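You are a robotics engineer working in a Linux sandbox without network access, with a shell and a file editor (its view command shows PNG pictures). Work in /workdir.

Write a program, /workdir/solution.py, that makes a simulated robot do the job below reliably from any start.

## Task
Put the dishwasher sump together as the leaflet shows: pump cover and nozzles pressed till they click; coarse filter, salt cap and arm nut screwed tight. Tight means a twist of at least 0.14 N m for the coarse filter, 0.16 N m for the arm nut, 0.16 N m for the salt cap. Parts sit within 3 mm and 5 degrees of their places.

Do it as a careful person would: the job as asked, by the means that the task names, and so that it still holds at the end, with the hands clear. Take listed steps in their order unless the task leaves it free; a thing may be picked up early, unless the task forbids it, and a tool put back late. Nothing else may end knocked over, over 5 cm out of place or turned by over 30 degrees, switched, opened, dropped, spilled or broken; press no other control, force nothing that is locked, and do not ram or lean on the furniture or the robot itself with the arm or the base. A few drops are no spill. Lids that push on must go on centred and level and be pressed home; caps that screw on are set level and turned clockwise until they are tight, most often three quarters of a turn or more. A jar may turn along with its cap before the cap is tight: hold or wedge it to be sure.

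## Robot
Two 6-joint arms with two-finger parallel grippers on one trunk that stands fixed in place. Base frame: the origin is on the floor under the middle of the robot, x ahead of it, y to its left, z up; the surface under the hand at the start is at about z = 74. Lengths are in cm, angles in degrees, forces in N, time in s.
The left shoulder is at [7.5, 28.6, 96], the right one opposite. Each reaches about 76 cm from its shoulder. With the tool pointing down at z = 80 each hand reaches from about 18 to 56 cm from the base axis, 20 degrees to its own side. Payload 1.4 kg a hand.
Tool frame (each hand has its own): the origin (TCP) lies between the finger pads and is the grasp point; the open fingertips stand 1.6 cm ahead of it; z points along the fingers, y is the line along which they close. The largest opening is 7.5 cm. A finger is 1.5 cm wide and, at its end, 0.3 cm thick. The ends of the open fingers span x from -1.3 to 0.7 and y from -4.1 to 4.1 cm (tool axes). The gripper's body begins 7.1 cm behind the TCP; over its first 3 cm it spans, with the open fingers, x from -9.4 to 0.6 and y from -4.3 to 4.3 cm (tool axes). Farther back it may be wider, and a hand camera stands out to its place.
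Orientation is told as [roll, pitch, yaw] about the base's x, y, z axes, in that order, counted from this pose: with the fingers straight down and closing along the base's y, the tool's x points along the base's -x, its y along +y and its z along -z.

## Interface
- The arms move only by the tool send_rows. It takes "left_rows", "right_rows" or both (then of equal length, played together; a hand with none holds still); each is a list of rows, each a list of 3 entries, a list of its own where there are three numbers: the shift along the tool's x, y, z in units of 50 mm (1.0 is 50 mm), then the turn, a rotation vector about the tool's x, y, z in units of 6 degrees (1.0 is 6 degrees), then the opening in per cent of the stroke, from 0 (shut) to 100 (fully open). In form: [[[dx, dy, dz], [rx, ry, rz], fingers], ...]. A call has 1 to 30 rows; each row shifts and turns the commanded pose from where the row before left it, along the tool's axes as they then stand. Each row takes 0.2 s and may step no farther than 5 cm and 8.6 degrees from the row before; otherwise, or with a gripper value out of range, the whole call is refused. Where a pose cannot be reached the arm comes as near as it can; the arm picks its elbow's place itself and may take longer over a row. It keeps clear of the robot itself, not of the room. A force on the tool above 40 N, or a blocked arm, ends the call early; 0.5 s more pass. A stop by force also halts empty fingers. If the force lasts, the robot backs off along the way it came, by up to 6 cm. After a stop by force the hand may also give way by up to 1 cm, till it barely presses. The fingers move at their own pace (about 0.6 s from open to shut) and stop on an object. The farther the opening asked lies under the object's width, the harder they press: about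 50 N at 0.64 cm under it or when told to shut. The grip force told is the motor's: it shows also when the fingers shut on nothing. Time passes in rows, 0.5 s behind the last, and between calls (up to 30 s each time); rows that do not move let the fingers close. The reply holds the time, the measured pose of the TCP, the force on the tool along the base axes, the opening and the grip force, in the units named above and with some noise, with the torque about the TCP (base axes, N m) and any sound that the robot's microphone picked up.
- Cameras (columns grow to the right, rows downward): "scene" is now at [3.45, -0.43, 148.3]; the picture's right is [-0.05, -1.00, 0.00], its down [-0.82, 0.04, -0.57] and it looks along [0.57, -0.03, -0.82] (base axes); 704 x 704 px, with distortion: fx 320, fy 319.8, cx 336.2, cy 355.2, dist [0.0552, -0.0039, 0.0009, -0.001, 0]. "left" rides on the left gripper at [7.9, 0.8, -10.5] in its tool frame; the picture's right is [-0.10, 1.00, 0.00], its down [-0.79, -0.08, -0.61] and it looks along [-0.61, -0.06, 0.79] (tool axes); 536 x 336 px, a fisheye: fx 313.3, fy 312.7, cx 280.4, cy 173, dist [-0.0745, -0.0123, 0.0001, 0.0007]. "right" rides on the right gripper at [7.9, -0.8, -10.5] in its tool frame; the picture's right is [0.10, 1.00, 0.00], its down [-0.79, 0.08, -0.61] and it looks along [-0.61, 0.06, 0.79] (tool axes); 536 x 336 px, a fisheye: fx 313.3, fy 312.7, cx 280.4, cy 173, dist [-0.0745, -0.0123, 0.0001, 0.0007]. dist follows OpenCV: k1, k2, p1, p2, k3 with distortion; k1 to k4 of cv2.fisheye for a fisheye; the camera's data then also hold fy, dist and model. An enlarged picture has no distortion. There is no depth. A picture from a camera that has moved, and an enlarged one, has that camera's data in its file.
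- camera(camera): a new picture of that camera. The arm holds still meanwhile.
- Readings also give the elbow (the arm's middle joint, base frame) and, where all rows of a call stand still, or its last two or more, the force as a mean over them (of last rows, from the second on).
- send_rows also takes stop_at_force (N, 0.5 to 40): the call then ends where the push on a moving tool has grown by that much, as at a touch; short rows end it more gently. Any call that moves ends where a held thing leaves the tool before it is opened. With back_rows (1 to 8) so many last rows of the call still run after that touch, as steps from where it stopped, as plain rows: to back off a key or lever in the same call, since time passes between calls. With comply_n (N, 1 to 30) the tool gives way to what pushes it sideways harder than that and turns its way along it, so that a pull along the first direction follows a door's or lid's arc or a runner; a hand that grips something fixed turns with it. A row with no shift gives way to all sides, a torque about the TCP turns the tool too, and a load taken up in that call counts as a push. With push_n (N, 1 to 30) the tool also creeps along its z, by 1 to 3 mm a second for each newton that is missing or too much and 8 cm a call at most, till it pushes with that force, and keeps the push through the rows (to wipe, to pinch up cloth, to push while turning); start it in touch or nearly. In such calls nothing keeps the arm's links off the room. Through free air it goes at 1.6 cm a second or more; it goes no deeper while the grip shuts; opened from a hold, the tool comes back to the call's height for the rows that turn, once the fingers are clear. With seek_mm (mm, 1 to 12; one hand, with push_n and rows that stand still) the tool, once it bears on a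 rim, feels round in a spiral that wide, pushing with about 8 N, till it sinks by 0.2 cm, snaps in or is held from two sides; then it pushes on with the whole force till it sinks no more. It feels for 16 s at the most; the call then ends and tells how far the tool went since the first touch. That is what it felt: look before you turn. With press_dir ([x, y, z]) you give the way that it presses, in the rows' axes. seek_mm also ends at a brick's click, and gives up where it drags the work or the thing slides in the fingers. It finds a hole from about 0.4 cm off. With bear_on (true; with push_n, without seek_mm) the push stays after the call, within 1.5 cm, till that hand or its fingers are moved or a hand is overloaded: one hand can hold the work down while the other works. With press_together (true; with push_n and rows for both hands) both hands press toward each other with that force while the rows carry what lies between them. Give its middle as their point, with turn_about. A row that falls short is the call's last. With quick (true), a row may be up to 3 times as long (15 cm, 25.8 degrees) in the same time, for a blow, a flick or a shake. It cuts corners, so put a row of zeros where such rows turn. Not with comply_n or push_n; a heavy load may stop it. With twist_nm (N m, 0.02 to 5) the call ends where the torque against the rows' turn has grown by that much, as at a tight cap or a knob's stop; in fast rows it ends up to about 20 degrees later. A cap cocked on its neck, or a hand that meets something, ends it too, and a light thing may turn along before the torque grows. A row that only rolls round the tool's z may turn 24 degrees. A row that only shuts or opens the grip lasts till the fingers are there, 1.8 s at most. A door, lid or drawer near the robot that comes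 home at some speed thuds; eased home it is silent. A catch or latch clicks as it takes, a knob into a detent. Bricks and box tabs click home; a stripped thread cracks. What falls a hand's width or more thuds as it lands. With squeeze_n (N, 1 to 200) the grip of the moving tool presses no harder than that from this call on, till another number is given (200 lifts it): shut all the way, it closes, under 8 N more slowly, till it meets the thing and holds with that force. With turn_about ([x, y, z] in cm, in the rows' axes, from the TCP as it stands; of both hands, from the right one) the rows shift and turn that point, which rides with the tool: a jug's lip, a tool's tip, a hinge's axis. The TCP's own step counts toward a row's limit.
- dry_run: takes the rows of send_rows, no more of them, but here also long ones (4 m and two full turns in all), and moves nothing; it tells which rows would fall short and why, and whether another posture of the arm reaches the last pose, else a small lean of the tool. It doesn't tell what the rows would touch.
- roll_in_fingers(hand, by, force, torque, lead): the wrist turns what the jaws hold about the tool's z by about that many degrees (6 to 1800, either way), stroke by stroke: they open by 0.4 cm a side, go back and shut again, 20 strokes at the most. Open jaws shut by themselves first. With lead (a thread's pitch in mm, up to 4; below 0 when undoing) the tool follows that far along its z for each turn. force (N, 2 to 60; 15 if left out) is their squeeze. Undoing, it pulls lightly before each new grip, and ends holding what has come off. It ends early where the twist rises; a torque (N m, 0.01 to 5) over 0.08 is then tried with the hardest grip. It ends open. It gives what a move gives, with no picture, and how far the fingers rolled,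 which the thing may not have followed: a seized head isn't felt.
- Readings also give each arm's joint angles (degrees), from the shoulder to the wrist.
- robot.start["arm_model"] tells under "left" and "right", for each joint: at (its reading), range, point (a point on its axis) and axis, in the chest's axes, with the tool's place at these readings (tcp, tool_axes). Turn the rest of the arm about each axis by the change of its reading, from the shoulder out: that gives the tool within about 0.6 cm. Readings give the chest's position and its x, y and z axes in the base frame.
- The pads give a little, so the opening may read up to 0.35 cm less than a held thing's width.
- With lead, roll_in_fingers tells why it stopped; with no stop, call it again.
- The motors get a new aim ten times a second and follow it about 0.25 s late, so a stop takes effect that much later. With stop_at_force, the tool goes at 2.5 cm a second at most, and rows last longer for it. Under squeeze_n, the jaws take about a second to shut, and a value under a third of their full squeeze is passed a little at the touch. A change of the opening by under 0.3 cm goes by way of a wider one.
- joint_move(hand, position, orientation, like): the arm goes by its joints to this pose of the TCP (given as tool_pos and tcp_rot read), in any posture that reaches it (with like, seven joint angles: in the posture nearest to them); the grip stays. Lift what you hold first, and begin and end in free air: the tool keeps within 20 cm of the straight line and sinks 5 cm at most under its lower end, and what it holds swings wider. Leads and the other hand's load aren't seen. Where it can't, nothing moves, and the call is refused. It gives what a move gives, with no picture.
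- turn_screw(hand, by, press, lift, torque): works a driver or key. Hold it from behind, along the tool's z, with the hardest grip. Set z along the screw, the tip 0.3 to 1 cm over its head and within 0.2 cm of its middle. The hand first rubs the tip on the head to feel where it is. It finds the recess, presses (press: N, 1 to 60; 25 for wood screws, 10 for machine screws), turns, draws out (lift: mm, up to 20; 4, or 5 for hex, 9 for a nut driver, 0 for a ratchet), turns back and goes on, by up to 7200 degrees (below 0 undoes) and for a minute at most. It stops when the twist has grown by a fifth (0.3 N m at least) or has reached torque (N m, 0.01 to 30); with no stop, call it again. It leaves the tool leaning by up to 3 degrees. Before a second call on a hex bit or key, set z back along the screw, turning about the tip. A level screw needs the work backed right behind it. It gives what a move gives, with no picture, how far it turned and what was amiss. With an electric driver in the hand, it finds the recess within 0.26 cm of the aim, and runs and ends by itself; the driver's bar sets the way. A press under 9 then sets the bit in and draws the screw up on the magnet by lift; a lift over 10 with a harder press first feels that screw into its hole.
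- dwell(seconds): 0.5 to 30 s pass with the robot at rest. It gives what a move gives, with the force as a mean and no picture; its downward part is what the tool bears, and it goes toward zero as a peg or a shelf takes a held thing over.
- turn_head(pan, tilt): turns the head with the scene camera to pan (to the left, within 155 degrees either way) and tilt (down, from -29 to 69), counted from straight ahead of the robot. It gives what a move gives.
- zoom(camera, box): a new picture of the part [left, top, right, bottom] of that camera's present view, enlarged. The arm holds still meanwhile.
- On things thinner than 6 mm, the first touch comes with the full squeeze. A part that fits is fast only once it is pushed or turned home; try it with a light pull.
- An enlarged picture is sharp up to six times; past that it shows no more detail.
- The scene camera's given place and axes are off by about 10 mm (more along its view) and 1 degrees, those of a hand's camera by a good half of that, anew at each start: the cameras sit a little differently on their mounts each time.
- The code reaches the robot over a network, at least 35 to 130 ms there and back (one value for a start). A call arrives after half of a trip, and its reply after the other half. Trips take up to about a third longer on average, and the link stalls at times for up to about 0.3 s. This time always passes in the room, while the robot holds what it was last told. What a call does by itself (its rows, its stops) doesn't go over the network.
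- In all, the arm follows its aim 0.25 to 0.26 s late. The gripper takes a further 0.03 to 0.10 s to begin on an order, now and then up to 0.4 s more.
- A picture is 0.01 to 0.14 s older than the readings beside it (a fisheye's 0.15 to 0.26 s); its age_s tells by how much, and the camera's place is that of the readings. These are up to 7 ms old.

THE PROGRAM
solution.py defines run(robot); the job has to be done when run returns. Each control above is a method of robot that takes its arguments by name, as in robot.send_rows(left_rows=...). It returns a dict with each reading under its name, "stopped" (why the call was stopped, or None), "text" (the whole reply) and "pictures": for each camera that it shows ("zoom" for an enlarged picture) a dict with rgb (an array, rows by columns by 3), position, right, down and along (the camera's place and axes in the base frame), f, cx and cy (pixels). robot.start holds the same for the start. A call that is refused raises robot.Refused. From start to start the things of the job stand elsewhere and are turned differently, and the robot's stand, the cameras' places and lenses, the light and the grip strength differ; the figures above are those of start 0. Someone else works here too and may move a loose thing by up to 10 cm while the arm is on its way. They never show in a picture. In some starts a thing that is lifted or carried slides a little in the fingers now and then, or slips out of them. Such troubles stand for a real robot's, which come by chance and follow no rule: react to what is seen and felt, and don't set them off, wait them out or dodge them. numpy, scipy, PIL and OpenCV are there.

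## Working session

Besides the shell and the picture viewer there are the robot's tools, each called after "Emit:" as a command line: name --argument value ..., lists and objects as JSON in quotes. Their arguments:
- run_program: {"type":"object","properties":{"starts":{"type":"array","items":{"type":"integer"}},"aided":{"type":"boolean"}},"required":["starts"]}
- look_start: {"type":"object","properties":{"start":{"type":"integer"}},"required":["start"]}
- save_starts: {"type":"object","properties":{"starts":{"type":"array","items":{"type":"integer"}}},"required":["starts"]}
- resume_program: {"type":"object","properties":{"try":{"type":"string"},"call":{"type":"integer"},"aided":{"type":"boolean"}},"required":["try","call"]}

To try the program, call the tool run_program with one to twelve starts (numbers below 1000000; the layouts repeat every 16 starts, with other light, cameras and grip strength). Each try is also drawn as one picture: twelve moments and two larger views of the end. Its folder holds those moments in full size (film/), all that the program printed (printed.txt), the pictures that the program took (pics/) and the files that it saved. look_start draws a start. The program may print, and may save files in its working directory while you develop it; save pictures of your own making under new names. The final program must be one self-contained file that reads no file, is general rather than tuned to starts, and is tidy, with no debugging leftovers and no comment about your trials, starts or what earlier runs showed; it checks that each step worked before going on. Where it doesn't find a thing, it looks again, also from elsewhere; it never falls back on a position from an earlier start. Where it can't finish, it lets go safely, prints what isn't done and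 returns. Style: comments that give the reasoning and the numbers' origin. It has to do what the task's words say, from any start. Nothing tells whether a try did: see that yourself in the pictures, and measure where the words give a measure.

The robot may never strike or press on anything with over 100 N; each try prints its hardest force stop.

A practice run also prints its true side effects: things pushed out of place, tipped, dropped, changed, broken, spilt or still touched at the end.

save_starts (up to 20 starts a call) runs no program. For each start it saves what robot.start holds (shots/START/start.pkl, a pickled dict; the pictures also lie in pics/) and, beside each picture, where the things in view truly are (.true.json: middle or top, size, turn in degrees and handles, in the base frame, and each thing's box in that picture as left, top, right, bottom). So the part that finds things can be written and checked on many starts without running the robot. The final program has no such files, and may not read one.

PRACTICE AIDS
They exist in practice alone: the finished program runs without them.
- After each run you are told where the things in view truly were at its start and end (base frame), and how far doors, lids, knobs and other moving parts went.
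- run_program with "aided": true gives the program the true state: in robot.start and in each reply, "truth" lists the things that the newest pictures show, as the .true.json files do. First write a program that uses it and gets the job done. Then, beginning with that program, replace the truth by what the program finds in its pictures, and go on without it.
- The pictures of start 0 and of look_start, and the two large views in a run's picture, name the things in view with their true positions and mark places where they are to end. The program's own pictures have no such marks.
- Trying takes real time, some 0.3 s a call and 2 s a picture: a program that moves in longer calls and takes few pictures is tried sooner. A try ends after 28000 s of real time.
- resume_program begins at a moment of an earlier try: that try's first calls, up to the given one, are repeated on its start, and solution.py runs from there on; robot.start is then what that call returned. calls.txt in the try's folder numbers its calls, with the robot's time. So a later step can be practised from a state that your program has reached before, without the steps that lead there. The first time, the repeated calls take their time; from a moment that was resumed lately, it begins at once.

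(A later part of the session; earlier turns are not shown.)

```bash
cd /workdir && cat src/80_plan.py src/82_stray.py
```

```text
# ----------------------------------------------------------------------------------------------
# Choosing grasps and ways that keep the hand clear and the arm away from its limits.
# ----------------------------------------------------------------------------------------------
PINCH = np.array([0, 0, 1.0])    # the parts are low, so they are held near the fingertips
TIPS = np.array([(0.65, 0, 1.58), (-0.63, 0, 1.79)])
PLAY = 0.5                       # between each open pad and the part
FULL_STRETCH = 50.7              # of 51.6 cm: the readings go astray as the elbow straightens
SEATING_PITCH = 37 * DEG         # leaning more, the camera sees the seats too much from the side
ASKEW = np.sin(27 * DEG)         # closing less level than this, the fingers cannot come from above
YAW_STEP = 10 * DEG
FIRST_STROKE, STROKE = 60 * DEG, 100 * DEG    # of screwing; the first is made in the carrying grasp


def hand_balls(opening):
    """The hand as balls (x, y, z, radius) in the tool's frame, as measured on side views."""
    balls = []
    for side, z in itertools.product((-1, 1), (1.65, 0.9, 0, -1.1, -2.4, -3.8, -5.2, -6.6)):
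        x0, x1, _, thick = (np.interp(-z, -FINGER[:, 0], column) for column in FINGER[:, 1:].T)
        balls += [(x, side * (opening / 2 + thick / 2), z - min(thick / 2, 0.15), thick / 2)
                  for x in np.linspace(x0 + thick / 2, x1 - thick / 2, int((x1 - x0) / (0.9 + thick)) + 2)]
    balls += [(x, y, -8.1, 1.5) for x in (-8.8, -6.1, -3.3, -0.6) for y in (-3.8, -1.3, 1.3, 3.8)]    # rail
    balls += [(-4.4, 0, -12, 3.6), (-4.4, 0, -18, 5.5), (-4.4, 0, -24, 6)]                             # wrist
    balls += [(x, 0, -12, 1.2) for x in (1, 3.5, 6, 8.5)]                                              # stalk
    balls += [(x, y, z, 0) for x, z in ((10.15, -12.2), (8.46, -10.3)) for y in (-2, 0, 2)]            # camera
    balls = np.array(balls)
    balls[:, 3] += 0.03 * norm(balls[:, [0, 2]] - PINCH[[0, 2]], axis=1)    # for 1.7 degrees of doubt
    return balls


def gaps(balls, poses, obstacles, floor=TABLE):
    """For each pose and ball: the gap to the floor or the nearest obstacle, if that is within 3 cm."""
    poses = np.asarray(poses)
    centres = balls[:, :3] @ poses[:, :3, :3].transpose(0, 2, 1) + poses[:, None, :3, 3]
    nearest = centres[..., 2] - floor
    for shape, pose in obstacles:
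        hull = apply(pose, shape.hull)
        margin = balls[:, 3:] + 3
        close = ((centres > hull.min(0) - margin) & (centres < hull.max(0) + margin)).all(-1)
        if close.any():
            nearest[close] = np.minimum(nearest[close], shape.distance(apply(inv(pose), centres[close])))
    return nearest - balls[:, 3]


def balls_of(thing, pose=np.eye(4)):
    return np.pad(apply(pose, thing.shape.hull), ((0, 0), (0, 1)))


def feasible(arm, poses, margin=7 * DEG):
    """Whether the wrist keeps this far inside its joints' ranges; folded tighter, the arm meets itself."""
    stretch, pitch, yaw, roll = arm.posture(poses)
    return ((np.abs(pitch) < 88 * DEG - margin) & (np.abs(yaw) < 82 * DEG - margin)
            & (np.abs(roll) < 113 * DEG - margin) & (stretch > 20) & (stretch < FULL_STRETCH)
            & (norm((poses @ arm.mount)[:, :2, 3] - arm.base[:2], axis=1) > 14))


def strain(arm, poses, opening, obstacles):
    """How awkward each tool pose is: about 1 for each mild drawback, infinite where it won't do."""
    poses = np.asarray(poses)
    stretch, pitch, _, roll = arm.posture(poses)
    fine = feasible(arm, poses)
    cost = ((np.maximum(stretch - 45, 0) / 2.5) ** 2 + (np.maximum(26 - stretch, 0) / 3) ** 2
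            + (roll / (50 * DEG)) ** 2 + (np.maximum(pitch - 74 * DEG, 0) / (7 * DEG)) ** 2)
    cost[~fine] = np.inf
    if fine.any():
        gap = gaps(hand_balls(min(opening, OPEN)), poses[fine], obstacles)
        cost[fine] += np.where(gap.min(1) > 0.02, 0.6 * np.exp(-np.abs(gap) / 0.4).sum(1), np.inf)
    return cost


def blindness(arm, poses, top, obstacles):
    """The cost of other things hiding a part's top from the camera, 2.5 cm above each tool pose."""
    eyes = (poses @ arm.mount)[:, :3, 3] + 2.5 * UP
    targets = top + np.array([-1, 0, 1])[:, None, None] * poses[:, :3, 1]
    points = targets + np.linspace(0.1, 1, 14)[:, None, None, None] * (eyes - targets)
    gap = gaps(np.pad(points.reshape(-1, 3), ((0, 0), (0, 1))), [np.eye(4)], obstacles)
    return 8 * (gap.reshape(points.shape[:-1]).min(0) < 0.6).sum(0)


def lean_cost(pitch):
    """At 10 degrees the TCP is right under the wrist, so that pressing down does not tip the hand."""
    return ((pitch - 10 * DEG) / (16 * DEG)) ** 2


def grasp(grip, pitch, yaw):
    """The tool's pose in the frame of the upright thing."""
    axes = leaning(yaw, pitch)
    return frame(axes, (grip.along, 0, grip.lowest - ((TIPS - PINCH) @ axes[2]).min()) - axes @ PINCH)


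def way_out(tool):
    """The most upward direction in which the open fingers slide off what lies between them."""
    return unit(UP - tool[2, 1] * tool[:3, 1])


# grasp: the tool in the thing's frame; seat: the thing's pose at the end, if one was asked for.
Plan = collections.namedtuple("Plan", "cost arm width grasp seat", defaults=(np.inf, None, None, None, None))
TURNS = np.array([upright(0, 0, 0, yaw) for yaw in np.arange(0, 2 * np.pi - 0.01, YAW_STEP)])


def planned(arms, thing, pose, obstacles, seat=None, screwed=False, grips=None):
    """The best way to take the thing from pose and, in the same grasp, to set it on seat.

    A thing that is to be screwed may be set on turned any way, but needs room for a first stroke."""
    best = Plan()
    repeat = 1 if screwed else max(1, round(thing.period / YAW_STEP))
    for arm, grip in itertools.product(arms, grips or [grip for grip in thing.grips if grip.seats or seat is None]):
        chosen = np.round(np.array(grip.yaws) / YAW_STEP).astype(int) if grip.yaws else np.arange(len(TURNS))
        shifts, opening = np.arange(0, len(TURNS), repeat), grip.width + 2 * PLAY
        top = apply(pose, 2 * thing.shape.middle + (grip.along, 0, 0))
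        for pitch in np.arange(-6 * DEG, 66 * DEG if seat is None else SEATING_PITCH, 3 * DEG):
            if lean_cost(pitch) > best.cost:
                continue
            grasps = upright(grip.along, 0, 0) @ TURNS @ grasp(grip._replace(along=0), pitch, 0)
            poses = pose @ grasps[chosen]
            taking = lean_cost(pitch) + strain(arm, poses, opening, obstacles)
            taking[np.abs(poses[:, 2, 1]) > ASKEW] = np.inf
            if taking.min() >= best.cost:
                continue
            taking += blindness(arm, poses, top, obstacles)
            for axes in thing.tried:    # what went wrong is tried again some 20 degrees differently
                taking += 2 * np.exp(-((poses[:, :3, :3] - axes) ** 2).sum((1, 2)) / 0.15)
            setting = np.zeros(len(TURNS)) if seat is None else strain(arm, seat @ grasps, opening, obstacles)
            if screwed:
                setting = np.mean([np.roll(setting, back) for back in range(round(FIRST_STROKE / YAW_STEP) + 1)], 0)
            total = taking[:, None] + setting[(chosen[:, None] + shifts) % len(TURNS)]
            which, shift = np.unravel_index(total.argmin(), total.shape)
            if total.min() < best.cost:
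                best = Plan(total.min(), arm, grip.width, grasps[chosen[which]],
                            None if seat is None else seat @ TURNS[shifts[shift]])
    return best


def stroke_for(arm, thing, obstacles):
    """The pitch, and the yaw to start from, at which the hand turns the thing most easily."""
    grip, count, options = thing.grips[0], round(STROKE / YAW_STEP) + 1, []
    for pitch in np.arange(10, 41, 4) * DEG:
        poses = upright(*thing.pose[:3, 3]) @ TURNS @ grasp(grip, pitch, 0)
        cost = strain(arm, poses, grip.width + 2 * PLAY, obstacles)
        cost = lean_cost(pitch) + np.mean([np.roll(cost, back) for back in range(count)], 0)
        options.append((cost.min(), pitch, cost.argmin() * YAW_STEP))
    if min(options)[0] == np.inf:
        raise Mishap(f"the {arm.side} hand has no room to turn the {thing.name}")
    return min(options)[1:]


def within_reach(arm, pose, spare=0.0):
    """The pose, drawn in until the arm has this much length to spare, and leant out to ease the wrist."""
    ahead = unit((pose[:3, 3] - arm.base) * (1, 1, 0))
    for _ in range(4):
        stretch, pitch = arm.posture(pose)[:2]
        far, bent = max(0, stretch + spare - FULL_STRETCH), max(0, pitch - (86 - 3 * spare) * DEG)
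        if not far and not bent:
            break
        pose = nudged(pose, np.r_[-far * ahead, 0.7 * bent * np.cross(ahead, UP)])
    return pose


def way_to(arm, goal, obstacles):
    """Up, across and down: poses along a way on which hand and load clear everything by 2 cm."""
    start, balls = arm.pose, hand_balls(max(arm.width, arm.opening))
    if arm.load:
        balls = np.vstack([balls, balls_of(arm.load, arm.hold)])
    for height in max(start[2, 3], goal[2, 3]) + np.arange(0, 20, 1.0):
        up, over = (within_reach(arm, shifted(end, UP * (height - end[2, 3])), 0.5) for end in (start, goal))
        across = between(up, over, 1.0)
        if not feasible(arm, np.array(across), 0).all():    # then by way of an easy pose
            halfway = turned(arm.bearing((up + over)[:3, 3] / 2)) @ (42, 0, height) + arm.base
            easy = within_reach(arm, frame(leaning(arm.bearing(halfway), 35 * DEG), halfway), 3)
            across = between(up, easy, 1.0) + between(easy, over, 1.0)
        if gaps(balls, [up, *across], obstacles).min() > 2:
            break
    way = [*between(start, up, 2.8), *across[1:-1:2], over, *between(over, goal, 2.8)]
    return [within_reach(arm, pose) for pose in way]


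# ----------------------------------------------------------------------------------------------
# A part that has slipped out of the fingers may lie anywhere and any way up.
# ----------------------------------------------------------------------------------------------
# x and y from and to: the mat within the arms' reach, short of the other kit beyond y = 45.
WHOLE = (16, 82, -66, 46)


def surface_at(view, pixel, obstacles):
    """Where the ray through the pixel first meets a known thing or the table."""
    end = view.ground(pixel, TABLE)
    points = end + np.arange(20, -0.1, -0.2)[:, None] * unit(view.pose[:3, 3] - end)
    return points[(gaps(np.pad(points, ((0, 0), (0, 1))), [np.eye(4)], obstacles)[0] < 0.11).argmax()]


def mat_in(view, obstacles):
    """For every third pixel: whether its ray ends on the mat, and whether nothing known lies over that."""
    pixels = view.lattice(3)
    ground = view.ground(pixels, TABLE)
    within = ((ground[..., :2] > WHOLE[::2]) & (ground[..., :2] < WHOLE[1::2])).all(-1) & view.shows(pixels)
    bare = within.copy()
    for shape, pose in obstacles:
        bare[bare] = ~shape.hides(apply(inv(pose), view.pose[:3, 3]), apply(inv(pose), ground[bare]))
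    return within, bare


def mat_tints(view, obstacles):
    """Of the bare pixels the greener half is surely mat; the rest may be the leaflet."""
    tints = view.tints[::3, ::3][mat_in(view, obstacles)[1]]
    return np.median(tints[tints[:, 1] <= np.median(tints[:, 1])], axis=0)


def clues(view, thing, obstacles, before):
    """Where a wide picture has a patch like the thing, that is new or that nothing known accounts for."""
    pixels, (within, bare) = view.lattice(3), mat_in(view, obstacles)
    if not within.any():
        return []
    change = norm((view.tints - (before or view).tints)[::3, ::3] * (0.5, 1, 1), axis=2)
    changed = np.clip((change - 0.08) / 0.1, 0, 1)    # the cameras' grain stays under 0.08
    alike = view.likeness(thing.colour, pixels[:, :, None], 0.7)
    patches = within * ((0.1 + 0.2 * bare + changed) * alike + 0.15 * changed)
    scale = view.f / norm(ground[within].mean(0) - view.pose[:3, 3]) / 3
    patches, found = cv2.GaussianBlur(patches, (0, 0), 0.5 * thing.shape.size * scale), []
    for _ in range(4):
        place = cv2.minMaxLoc(patches)[3]
        cv2.circle(patches, place, int((thing.shape.size + 1.5) * scale), 0, -1)
        point = surface_at(view, 3 * np.array(place), obstacles)
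        found.append(point + unit(view.pose[:3, 3] - point) * min(thing.shape.middle[2], thing.shape.reach))
    return found


def rated(view, thing, fits):
    """(score, pose)s: for edges found, for their number, and for the colour inside."""
    most, found = max([fit.count for fit in fits], default=0) + 1, []
    for fit in fits:
        inside = apply(fit.pose, 0.75 * thing.shape.hull + 0.25 * thing.shape.middle)
        colour = view.likeness(thing.colour, view.pixels(inside), 0.9)
        found.append((fit.quality * (fit.count / most) ** 0.2 * colour ** 0.3, fit.pose))
    return found


def tumbled(view, thing, centre, leeway, obstacles):
    """Tries the thing every way up, its middle within leeway of centre. Gives the best (score, pose)s.

    A turn about the line of sight hides no edge, so each aspect's edges are worked out only once."""
    shape, ray, random = thing.shape, unit(centre - view.pose[:3, 3]), np.random.default_rng(0)
    scale = view.f / norm(centre - view.pose[:3, 3])
    slack = max(5, int(min(0.14 * shape.size, 0.45) * scale) | 1)
    steps = np.arange(-leeway * scale, leeway * scale, 0.7 * slack)
    shifts = np.array(list(itertools.product(steps, steps)))
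    facing = Rotation.align_vectors([-ray], [UP])[0].as_matrix()
    tried = []
    for tip in [0] if shape.spheres else np.arange(0, 181, 18) * DEG:
        spins = int(thing.period * np.sin(tip) / (20 * DEG)) + 1
        for spin in np.arange(spins) * thing.period / spins:
            aspect = facing @ rotation([tip, 0, 0]) @ turned(spin)
            points, tangents = view.edges([(shape, shape.centred(aspect, centre))])
            some = random.permutation(len(points))[:60]
            for angle in np.arange(0, 2 * np.pi, min(15 * DEG, 0.9 / shape.size)) if len(some) > 12 else ():
                turn = rotation(angle * ray)
                pixels, normals = view.outline((points[some] - centre) @ turn.T + centre, tangents[some] @ turn.T)
                scores = view.match(pixels + shifts[:, None], normals, slack) * len(points) ** 0.2
                place = centre + view.pose[:3, :2] @ shifts[scores.argmax()] / scale
                tried.append((scores.max(), shape.centred(turn @ aspect, place)))
    guesses = []
    for _, pose in best_first(tried)[:400]:
        if len(guesses) < 10 and not any(
                pose[:3, 2] @ old[:3, 2] > 0.9 and (not thing.period or abs(pose[:3, 0] @ old[:3, 0]) > 0.9)
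                and norm((pose - old)[:3, 3]) < 0.3 * shape.size + 0.5 for old in guesses):
            guesses.append(pose)
    return best_first(rated(view, thing, [refitted(view, thing, guess, 0.15, 7, obstacles) for guess in guesses]))


def refitted(view, thing, guess, aside, degrees, obstacles):
    """Fits a stray about its middle, allowing for 1 cm of doubt along the line of sight."""
    shape = thing.shape
    ray = unit(apply(guess, shape.middle) - view.pose[:3, 3])
    prior = doubt(aside, aside, degrees, degrees) + block_diag(np.outer(ray, ray), np.zeros((3, 3)))
    foot = frame(None, -shape.middle)
    fit = fitted([view], [(shape, foot)], guess @ inv(foot), prior, obstacles, tries=2)
    return fit._replace(pose=fit.pose @ foot)


def settled(thing, pose, way, obstacles, most):
    """The pose, slid by up to most against way (or along it) to where it first comes to rest."""
    poses = [shifted(pose, way * step) for step in np.linspace(most, -most, 41)]
    touching = gaps(balls_of(thing), poses, obstacles).min(1) < most / 30
    return poses[touching.argmax()] if touching.any() and not touching[0] else pose


def viewpoints(arm, centre, size, obstacles):
    """The easiest tool poses for looking past the fingers at a thing, from sides 30 degrees apart."""
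    axes = [leaning(arm.bearing(centre) + yaw * DEG, pitch * DEG)
            for yaw in range(-90, 91, 15) for pitch in range(-10, 61, 10)]
    poses = np.array([frame(axis, centre - axis @ (0.5, 0, 7 + 1.3 * size)) for axis in axes])
    cost = strain(arm, poses, OPEN, obstacles) + blindness(arm, poses, centre + 0.6 * UP, obstacles) + 6 * poses[:, 2, 2]
    cost[gaps(hand_balls(OPEN), poses, obstacles, centre[2] + min(size, 3)).min(1) < 1] = np.inf
    rays, chosen = unit(centre - (poses @ arm.mount)[:, :3, 3]), []
    while len(chosen) < 2 and cost.min() < np.inf:
        chosen.append(poses[cost.argmin()])
        cost[rays @ rays[cost.argmin()] > np.cos(30 * DEG)] += 30
    return chosen


def clampings(arm, thing, poses, obstacles):
    """For a thing at poses that differ only in yaw: yields (clamp, grasp, its strain at each pose)."""
    shape, up = thing.shape, poses[0][2, :3]
    points = np.vstack([shape.points, shape.hull])
    floor = (points @ up).min() + 0.2
    for clamp, angle in itertools.product(thing.clamps, np.arange(-180, 180, 3) * DEG):
        if clamp.across == "r":
            grasps = upright(0, 0, 0, np.arctan2(up[1], up[0])) @ TURNS @ frame(leaning(0, angle))
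        else:
            quarter = rotation([90 * DEG * (clamp.across == "z"), 0, 0])
            grasps = np.array([frame(quarter @ leaning(yaw, angle)) for yaw in RIB_SIDES])
        rise = up @ grasps[:, :3, :3]
        origins = (clamp.along, 0, clamp.height) - grasps[:, :3, :3] @ PINCH
        short = np.maximum(floor - origins @ up - (rise @ TIPS.T).min(1), 0)    # of the fingertips' room
        grasps[:, :3, 3] = origins + short[:, None] * up
        grasps = grasps[(np.abs(rise[:, 1]) < (0.05 if clamp.across == "r" else ASKEW)) & (rise[:, 2] < -0.35)]
        # No wider part of the thing may come between the fingers.
        x, y, z = np.moveaxis((points - grasps[:, None, :3, 3]) @ grasps[:, :3, :3], -1, 0)
        grasps = grasps[~((np.abs(y) > clamp.width / 2 + 0.15) & (z < 1.9) & (x < 1) & (x > z - 2.8)).any(1)]
        if not len(grasps):
            continue
        tools = (poses[None] @ grasps[:, None]).reshape(-1, 4, 4)
        costs = strain(arm, tools, clamp.width + 2 * PLAY, obstacles).reshape(len(grasps), -1)
        for index in np.argsort(costs.min(1))[:2]:
            if costs[index].min() < np.inf:
                yield clamp, grasps[index], costs[index]


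def releases(shape):
    """Tilts at which to let a thing go: (cost, tilt, the tilt at which it then comes to rest).

    It falls to where its middle is lowest; the nearer to the brink, the less sure that is."""
    tilts = np.arange(0, 181, 2) * DEG
    heights = np.array([apply(shape.lying(rotation([tilt, 0, 0]), 0), shape.middle)[2] for tilt in tilts])
    turning = np.flatnonzero(np.diff(np.diff(heights) > 0)) + 1
    brink, side, far_brink = tilts[[turning[0], turning[heights[turning].argmin()], turning[-1]]]
    ways = [(20 * share ** 2, sign * (rest + share * (limit - rest)), sign * rest)
            for rest, limit in ((0, brink), (side, far_brink)) for share in (0, 0.25, 0.5, 0.75) for sign in (-1, 1)]
    return sorted(set(ways))


def righting(arm, thing, spot, obstacles):
    """How to stand a fallen thing up on spot: (plan, the thing's pose when it is let go).

    Near the table the hand can tip a thing by a right angle at most, and only across the arm's
    direction. So one that lies upside down, or the wrong way, is first laid ready on its side."""
    shape, ways = thing.shape, releases(thing.shape)

    def settings(clamp, grip, rests):
        axis = grip[:3, 1] if clamp.across == "r" else np.array([1.0, 0, 0])
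        for (cost, tilt, rest), fall in itertools.product(ways, (0, 1)):
            poses = upright(*spot) @ TURNS @ shape.lying(rotation(tilt * axis), fall * UP)
            if (rests or not rest) and gaps(hand_balls(clamp.width + 2 * PLAY), poses[:1] @ grip, []).min() > 0:
                costs = cost + 25 * fall + strain(arm, poses @ grip, clamp.width + 2 * PLAY, obstacles)
                yield costs, poses, rest

    side = upright(*spot) @ TURNS @ shape.lying(rotation([max(way[2] for way in ways), 0, 0]), 0)
    onward = np.full(len(TURNS), 80.0)
    for clamp, grip, taking in clampings(arm, thing, side, obstacles):
        onward = np.minimum(onward, taking + min([way[0].min() for way in settings(clamp, grip, False)], default=80))
    onward = 10 + np.max([np.roll(onward, slip) for slip in (-1, 0, 1)], axis=0)
    best = Plan(), None
    for clamp, grip, taking in clampings(arm, thing, thing.pose[None], obstacles):
        for costs, poses, rest in settings(clamp, grip, True):
            if rest:
                costs = costs + onward[(poses[:, :2, 2] @ side[:, :2, 2].T).argmax(1)]
            if taking[0] + costs.min() < best[0].cost:
                best = Plan(taking[0] + costs.min(), arm, clamp.width, grip), poses[costs.argmin()]
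    return best
```

```bash
cd /workdir && cat src/85_bench.py src/90_hands.py
```

```text
# ----------------------------------------------------------------------------------------------
# What is known about the bench. The sump is bolted down, so it is the measure of all the rest:
# every camera is located by how it sees the sump.
# ----------------------------------------------------------------------------------------------
HALVES = {"left": (22, 82, -8, 46), "right": (22, 82, -66, -6)}
SEEN = 0.45    # true finds score 0.55 to 0.95, false ones under 0.4
SUNK = {"valve ball": 0.2, "yellow nozzle": 0.7, "green nozzle": 0.7}    # into holes of the peg board


def grid(region, step):
    x, y = np.meshgrid(np.arange(*region[:2], step), np.arange(*region[2:], step))
    return np.c_[x.ravel(), y.ravel(), np.full(x.size, TABLE)]


def around(thing, margin, pose=None):
    """Points that enclose the thing with a margin."""
    hull = apply(thing.pose if pose is None else pose, thing.shape.hull)
    return (hull[:, None] + margin * np.vstack([np.eye(3), -np.eye(3)])).reshape(-1, 3)


class Bench:
    def __init__(self, robot):
        self.robot = robot
        self.things = make_kit()
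        self.sump, self.board, self.bar = (self.things[name] for name in ("sump", "peg board", "nozzle arm"))
        self.loose = [self.board] + [self.things[step.part] for step in STEPS]
        self.arms = {side: Arm(robot, side) for side in HALVES}
        self.lens = robot.start["pictures"]["scene"]
        self.eye = told_pose(self.lens)

    def models(self, *but):
        return [thing.model for thing in self.things.values() if thing.pose is not None and thing not in but]

    def scene_view(self, points):
        return View(zoomed(self.robot, "scene", self.lens, apply(inv(self.eye), points)), self.eye)

    def find_sump(self):
        for pan, tilt in ((-8, 57), (0, 50), (-16, 62)):    # the first centres the mat
            self.robot.turn_head(pan=pan, tilt=tilt)
            self.lens = self.robot.camera(camera="scene")["pictures"]["scene"]
            self.eye = told_pose(self.lens)
            found = searched(self.scene_view(corners_of(WHOLE)), self.sump, grid((32, 66, -26, 14), 0.6), [])
            for _, guess in found[:3]:
                view = self.scene_view(around(self.sump, 2, guess))
                prior = doubt(0.3, 0.3, 1.2, 1)
                prior[:3, :3] += 2 * np.outer(view.pose[:3, 2], view.pose[:3, 2])
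                fit = fitted([view], [(self.sump.shape, np.eye(4))], guess, prior)
                if fit.quality > 0.75:
                    self.sump.pose = upright(*guess[:2, 3], TABLE, yaw_of(fit.pose))
                    self.eye = self.sump.pose @ inv(fit.pose) @ self.eye
                    return
        raise Mishap("the sump is not to be seen")

    def spots_for(self, thing, region):
        """Where the thing could lie: on the mat or on the peg board, and not inside another thing."""
        spots = grid(region, 0.5 if np.ptp(thing.shape.hull[:, 0]) > 10 else 0.25)
        for other in self.things.values():
            if other.pose is None or other is thing:
                continue
            local, hull = apply(inv(other.pose), spots * (1, 1, 0) + UP * other.centre[2]), other.shape.hull
            inside = ((local > 0.9 * hull.min(0)) & (local < 0.9 * hull.max(0))).all(1)
            if other is self.board:
                spots[inside, 2] += 1.3 - SUNK.get(thing.name.rstrip(" 12"), 0)
            elif other.name == "sieve rest":
                spots[inside, 2] -= SIEVE_REST[2]
            else:
                spots = spots[~inside]
        if thing.name == "flat sieve" and self.things["sieve rest"].pose is None:
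            spots[:, 2] -= SIEVE_REST[2]    # it hides its rest
        return spots

    def survey(self):
        """Looks for the loose things where they last were, and for the missing ones all over the mat."""
        views = {side: self.scene_view(corners_of(np.add(half, (0, 0, -6, 6)))) for side, half in HALVES.items()}
        # The large things go first, since they carry or hide the small ones.
        things = sorted((thing for thing in self.loose if not thing.stray and not thing.fast),
                        key=lambda thing: -np.prod(np.ptp(thing.shape.hull, axis=0)))
        for thing in things:
            if thing.pose is not None and all(judged(view, thing, thing.pose, self.models(thing))[0] < SEEN
                                              for view in views.values()):
                note("survey: lost", thing.name)
                thing.pose = None
        for thing in things:
            if thing.pose is None:
                found = [entry for side, view in views.items()
                         for entry in searched(view, thing, self.spots_for(thing, HALVES[side]), self.models())]
                thing.pose = best_first([(SEEN, None), *found])[0][1]
                note("survey", thing.name, [round(f[0], 2) for f in best_first(found)[:1]], None if thing.pose is None else (thing.pose[:3, 3], round(yaw_of(thing.pose) / DEG)))
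            if thing.pose is not None:
                thing.backdrop = views
        sieve, rest = self.things["flat sieve"], self.things["sieve rest"]
        if rest.pose is None and sieve.pose is not None:
            rest.pose = sieve.pose @ upright(*SIEVE_REST)
        return views

    def sight(self, arm, thing, views, looseness, least=0.55):
        """Fits a resting thing in hand views and learns from it where the arm is. Gives the fit."""
        tool = arm.pose
        to_thing = lever(thing.pose[:3, 3] - tool[:3, 3])
        prior = to_thing @ (2 * arm.error.spread(arm.read) + doubt(0.05, 0.05, 0.2, 0.2)) @ to_thing.T + looseness
        fit = fitted(views, [(thing.shape, np.eye(4))], thing.pose, prior, self.models(thing))
        note("  sight", thing.name, fit.quality, fit.count, offset(fit.pose, thing.pose) * U)
        dump(views, thing, fit, self.models(thing))
        if fit.quality < least or fit.count < 25:
            return None
        back = inv(to_thing)
        arm.error.learn(arm.read, thing.pose @ inv(fit.pose) @ tool, back @ (4 * fit.spread + looseness) @ back.T)
        change = arm.pose @ inv(tool)
        for view in views:
            view.pose = change @ view.pose
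        if arm.load:
            arm.load.pose = arm.pose @ arm.hold
        return fit._replace(pose=change @ fit.pose)

    def sight_sump(self, arm, *more_views):
        # Up to 45 degrees off the camera's axis: wider pictures get too coarse.
        points = apply(inv(arm.pose @ arm.mount), around(self.sump, 2))
        points = points / np.maximum(points[:, 2:], 1e-3)
        points = np.c_[np.clip(points[:, :2], -0.9, 0.9), np.ones(len(points))]
        view = arm.look(apply(arm.pose @ arm.mount, points))
        return self.sight(arm, self.sump, [view, *more_views], doubt(0, 0, 0, 0))

    def sight_loose(self, arm, thing, margin):
        """Updates where a loose thing lies, as this arm sees it."""
        view = arm.look(around(thing, 0.4 + margin))
        fit = self.sight(arm, thing, [view], doubt(0.3 * margin, 0.1, 2 if thing.stray else 0.5, 6))
        if fit:
            axes = fit.pose if thing.stray else turned(yaw_of(fit.pose @ inv(thing.pose))) @ thing.pose[:3, :3]
            thing.pose = thing.shape.centred(axes, apply(fit.pose, thing.shape.middle))
        return fit

    def sight_placed(self, arm, thing, looseness, *more_views):
        """Updates where a thing on the sump is, from one picture with the sump and one without."""
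        views = [arm.look(around(thing, 0.8)), *more_views]
        self.sight_sump(arm, *views)
        fit = fitted(views, [(thing.shape, np.eye(4))], thing.pose, looseness, self.models(thing))
        note("  placed", thing.name, fit.quality, fit.count, offset(fit.pose, thing.pose) * U)
        dump(views, thing, fit, self.models(thing))
        if fit.quality < 0.55 or fit.count < 25:
            return False
        thing.pose = fit.pose
        return True

    def sight_bar(self, arm, *more_views):
        """Updates how the nozzle arm, which turns freely on its spindle, has swung with its nozzles."""
        spread = 4
        for _ in range(9):
            before = yaw_of(self.bar.pose)
            if not self.sight_placed(arm, self.bar, doubt(0.1, 0.1, 0.7, spread), *more_views):
                # Look for it more widely, and then farther round.
                self.bar.pose, spread = self.bar.pose @ upright(0, 0, 0, 36 * DEG * (spread > 4)), 15
            elif abs(wrapped(yaw_of(self.bar.pose) - before)) < 2 * DEG:
                break
            else:
                self.robot.dwell(seconds=2)    # it may be swinging still
            more_views = ()
        else:
            raise Mishap("the nozzle arm is not seen at rest on its spindle")
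        for step in STEPS:
            if step.mate == self.bar.name and self.things[step.part].fast:
                self.things[step.part].pose = self.bar.pose @ upright(*step.place)

    def sight_load(self, arm):
        """Updates how the load sits in the fingers, where it may have slid. Gives the picture."""
        load, tool = arm.load, arm.pose
        load.pose = arm.held
        pinch = frame(tool, apply(tool, PINCH))    # it turns and slides about the pads
        axes, place = np.kron(np.eye(2), tool[:3, :3]), inv(pinch) @ load.pose
        fits = []
        for looseness in (1, 3.5) if arm.width > 0.2 else ():
            view = arm.look(around(load, 0.6 * looseness))
            prior = axes @ np.diag(looseness * np.array([0.2, 0.04, 0.2, 1.2 * DEG, 5 * DEG, 2 * DEG])) ** 2 @ axes.T
            fit = fitted([view], [(load.shape, place)], pinch, prior, self.models(load))
            note("  load", load.name, fit.quality, fit.count, axes.T @ offset(fit.pose, pinch) * U, arm.width)
            dump([view], load, fit._replace(pose=fit.pose @ place), self.models(load))
            fits.append((fit.quality, looseness, fit.pose, view))
            if fit.quality > 0.65:
                break
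        if not fits or max(fits)[0] < 0.5:
            raise Mishap(f"the {load.name} is not seen in the fingers")
        load.pose = max(fits)[2] @ place
        arm.hold = inv(tool) @ load.pose
        return max(fits)[3]


# ----------------------------------------------------------------------------------------------
# Taking things and putting them down.
# ----------------------------------------------------------------------------------------------
STAGING = (29, 58, -49, 37)    # the part of the mat that is easy to reach and clear of the leaflet
EASY = 9                       # a plan that costs more is worth a second grasp


class Hands(Bench):
    def travel(self, arm, goal):
        arm.lag = np.zeros(6)
        if arm.astray:
            with contextlib.suppress(Mishap):
                arm.move(within_reach(arm, shifted(arm.pose, 4 * UP), 2.5))
            arm.renew_aim()
        arm.move(*way_to(arm, goal, self.models(arm.load)))

    def park(self, arm):
        """High up and to the side, where the arm hides nothing from the scene camera."""
        place = np.array([27, 44 * np.sign(arm.base[1]), 100])
        if norm(arm.pose[:3, 3] - place) > 6:
            self.travel(arm, frame(leaning(arm.bearing(place), 20 * DEG), place))

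    def take_turn(self, arm):
        """Gets the other arm out of the way and, the first time, this one to know its error."""
        for other in self.arms.values():
            if other is not arm:
                self.park(other)
        middle = self.sump.pose[:3, 3]
        # From 11 cm short of the sump and 18 cm up, the camera sees all of it beside the fingers.
        for turn, pitch in ((0, 16), (25, 24), (-20, 20), (10, 12)):
            if len(arm.error.sightings) >= 2:
                return
            yaw = arm.bearing(middle) + turn * DEG * np.sign(arm.base[1])
            self.travel(arm, frame(leaning(yaw, pitch * DEG), middle + turned(yaw) @ (-11, 0, 18)))
            self.sight_sump(arm)
            if arm.mat is None:
                arm.mat = mat_tints(arm.look(cube(middle, (16, 16, 0))), self.models())
        if not arm.error.sightings:
            raise Mishap(f"the {arm.side} camera does not see the sump")

    def close_on(self, arm, thing, goal, width):
        """Brings the open fingers the last of the way and shuts them.

        If they hold something too wide, that is what lies under the grip, and they try a little higher."""
        opening = arm.opening
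        for higher in (0, 0.2, 0.4):
            target = shifted(goal, UP * higher)
            for _ in range(3):
                arm.make_up(target[:3, 3], turn=0.5)
                arm.move(target, stride=0.2)
                if np.abs(offset(arm.pose, target)[:3]).max() < 0.16:
                    break
            arm.shut(target)
            note("  shut", arm.width, width, _, offset(arm.pose, goal) * U)
            if arm.width < width - 0.5:
                break
            if arm.width < width + (0.4 if thing.stray else 0.1):
                return
            arm.opening = opening
            arm.play([arm.aim])
        raise Mishap(f"the fingers missed the {thing.name}")

    def take_hold(self, plan, thing):
        """Comes down on the thing, looking twice on the way, and shuts the fingers on it."""
        if not plan.arm:
            raise Mishap(f"no hand can get at the {thing.name}")
        arm, wide = plan.arm, plan.width + 2 * PLAY
        self.take_turn(arm)
        thing.tried += ((thing.pose @ plan.grasp)[:3, :3],)

        def over(height):
            return within_reach(arm, shifted(thing.pose @ plan.grasp, way_out(thing.pose @ plan.grasp) * height))

        depth = min(apply(thing.pose, thing.shape.hull)[:, 2].max() - apply(over(0), TIPS)[:, 2].min(), 4)
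        arm.opening = min(OPEN, wide + 2)
        self.travel(arm, over(depth + 2))
        for margin, height, opening, turn in ((1.5, depth + 0.6, wide + 2, 0.7), (0.4, min(depth, 0.5), wide, 0.3)):
            if not self.sight_loose(arm, thing, margin):
                # The first time it has most likely been moved; the second, it does not lie as was thought.
                thing.stray |= len(thing.tried) > 1 and thing in self.loose
                raise Mishap(f"the {thing.name} is not where it was")
            arm.make_up(over(0)[:3, 3], turn=turn)
            arm.opening = min(OPEN, opening)
            arm.move(over(height), stride=0.3)
        self.close_on(arm, thing, over(0), plan.width)
        arm.load, arm.hold, arm.grasp = thing, inv(arm.pose) @ thing.pose, plan.grasp

    def lift(self, arm, height):
        way = UP if arm.load else way_out(arm.pose)
        arm.move(within_reach(arm, shifted(arm.pose, way * height)), stride=0.7, squeeze_n=200)

    def pick(self, plan, thing):
        note("PICK", thing.name, plan.arm.side, plan.cost, np.arccos(-(thing.pose @ plan.grasp)[2, 2]) / DEG, thing.pose[:3, 3])
        self.take_hold(plan, thing)
        self.lift(plan.arm, 2.5)
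        self.sight_load(plan.arm)
        thing.stray = False

    def sink(self, arm, seat, height, turn=0.3):
        """One stage of the way down the seat's axis. Gives the height that the load got to."""
        arm.make_up(arm.held[:3, 3], turn=turn)
        drop = arm.held[2, 3] - seat[2, 3] - height
        arm.move(within_reach(arm, shifted(seat, UP * height) @ inv(arm.hold)), stride=np.clip(abs(drop) / 4, 0.08, 0.5))
        note("   sink %.2f" % height, offset(arm.held, seat) * U)
        return arm.held[2, 3] - seat[2, 3]

    def bear(self, arm, seat, push, circle=0.0):
        """Presses the load down, sliding it once round a small circle. Gives the height it got to."""
        here = shifted(seat, UP * (arm.held[2, 3] - seat[2, 3]))
        way = [shifted(here, turned(angle) @ (circle, 0, 0)) for angle in np.arange(9 if circle else 0) * 60 * DEG]
        arm.move(*[pose @ inv(arm.hold) for pose in (here, *way, here)], push=push, stride=0.3, rest=1)
        note("   bear", push, offset(arm.held, seat) * U, arm.force)
        return arm.held[2, 3] - seat[2, 3]

    def let_go(self, arm):
        arm.load.pose = arm.held
        arm.release()
        self.lift(arm, 4)

    def free_place(self, arm, thing, held_at, width, drawback=lambda pose: 0):
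        """A clear place on the mat for the thing in this grasp: (drawback, pose), the least of a few."""
        others, options = self.models(thing), []
        spots = grid(STAGING, 2.5)
        # Near where the thing is, and about 42 cm out, where the hand can lean every way.
        order = norm(spots - thing.centre, axis=1) + 2 * np.abs(norm((spots - arm.base)[:, :2], axis=1) - 42)
        for spot in spots[np.argsort(order)]:
            poses = upright(*spot) @ TURNS
            poses = poses[gaps(balls_of(thing)[::3], poses, others, floor=-np.inf).min(1) > 2.9]
            if not len(poses):
                continue
            costs = strain(arm, poses @ held_at, width + 2 * PLAY, others)
            for index in np.argsort(costs)[:7 if thing.period else 1:2]:
                if costs[index] < np.inf:
                    later = drawback(poses[index])
                    options.append((later + costs[index] / 3, len(options), later, poses[index]))
            if len(options) > (8 if options and min(options)[2] < EASY else 40):
                break
        return min(options)[2:] if options else (np.inf, None)

    def open_spot(self, arm, thing):
        """A spot on the mat with room all round it, where the hand can lean every way."""
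        spots = grid(STAGING, 2.5)
        room = gaps(np.c_[spots + UP, np.full(len(spots), 13)], [np.eye(4)], self.models(thing), -np.inf)[0]
        return spots[np.argmax(np.minimum(room, 3) - 0.3 * np.abs(norm((spots - arm.base)[:, :2], axis=1) - 38))]

    def put_down(self, arm, place):
        thing, shape = arm.load, arm.load.shape
        note("PUT", thing.name, place[:3, 3], yaw_of(place) / DEG, tilt_of(place) / DEG)
        self.travel(arm, shifted(place, UP * 2.5) @ inv(arm.hold))
        if not thing.stray:
            self.sight_load(arm)
        self.sink(arm, place, 1.3, turn=0.8)
        height = self.sink(arm, place, 0.5)
        # So far from the last sighting the table's height is unsure by half a centimetre: it is felt for.
        for _ in range(5):
            before, height = height, self.bear(arm, place, 2.5)
            if before - height < 0.08 and height < 0.4 or height < -0.7:
                break
        self.let_go(arm)
        if thing.stray or tilt_of(place) > 10 * DEG:
            # It has toppled into place, and is looked for afresh.
            thing.stray = True
            return
        thing.pose = shape.lying(turned(yaw_of(place)), np.array([*thing.centre[:2], TABLE]))
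        if not self.sight_loose(arm, thing, 0.8):
            thing.stray = True
            raise Mishap(f"the {thing.name} did not stay where it was put")

    def next_move(self, thing, seat, screwed):
        """What to do toward getting the thing on its seat: (plan, what it takes, where that is put).

        Far parts can only be reached with the hand laid too flat for seating them, so they are
        first brought nearer; and a part that stands in the hand's way is first set aside."""
        arms, others = self.arms.values(), self.models(thing)
        direct = planned(arms, thing, thing.pose, others, seat, screwed)
        options = [(direct.cost, 0, direct, thing, None)]
        if direct.cost > EASY:
            fetch = planned(arms, thing, thing.pose, others)
            if fetch.arm:
                later, place = self.free_place(fetch.arm, thing, fetch.grasp, fetch.width,
                                               lambda pose: planned(arms, thing, pose, others, seat, screwed).cost)
                options.append((max(fetch.cost, later) + 3, 1, fetch, thing, place))
        for arm in arms if thing.stray and min(options)[0] > 2 * EASY else ():
            plan, place = righting(arm, thing, self.open_spot(arm, thing), others)
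            options.append((plan.cost, len(options), plan, thing, place))
        for other in self.loose if min(options)[0] > 2 * EASY else ():
            if other is thing or not other.grips or other.pose is None or norm(other.centre - thing.centre) > 28:
                continue
            rest = self.models(thing, other)
            if planned(arms, thing, thing.pose, rest).cost + EASY > min(options)[0]:
                continue
            away = planned(arms, other, other.pose, self.models(other))
            if away.arm:
                later, place = self.free_place(
                    away.arm, other, away.grasp, away.width,
                    lambda pose: planned(arms, thing, thing.pose, [*rest, (other.shape, pose)]).cost)
                options.append((max(away.cost, later) + EASY, len(options), away, other, place))
        note("options", [(round(o[0], 1), o[3].name) for o in options])
        if min(options)[0] == np.inf:
            raise Mishap(f"no hand can get at the {thing.name}")
        return min(options)[2:]
```

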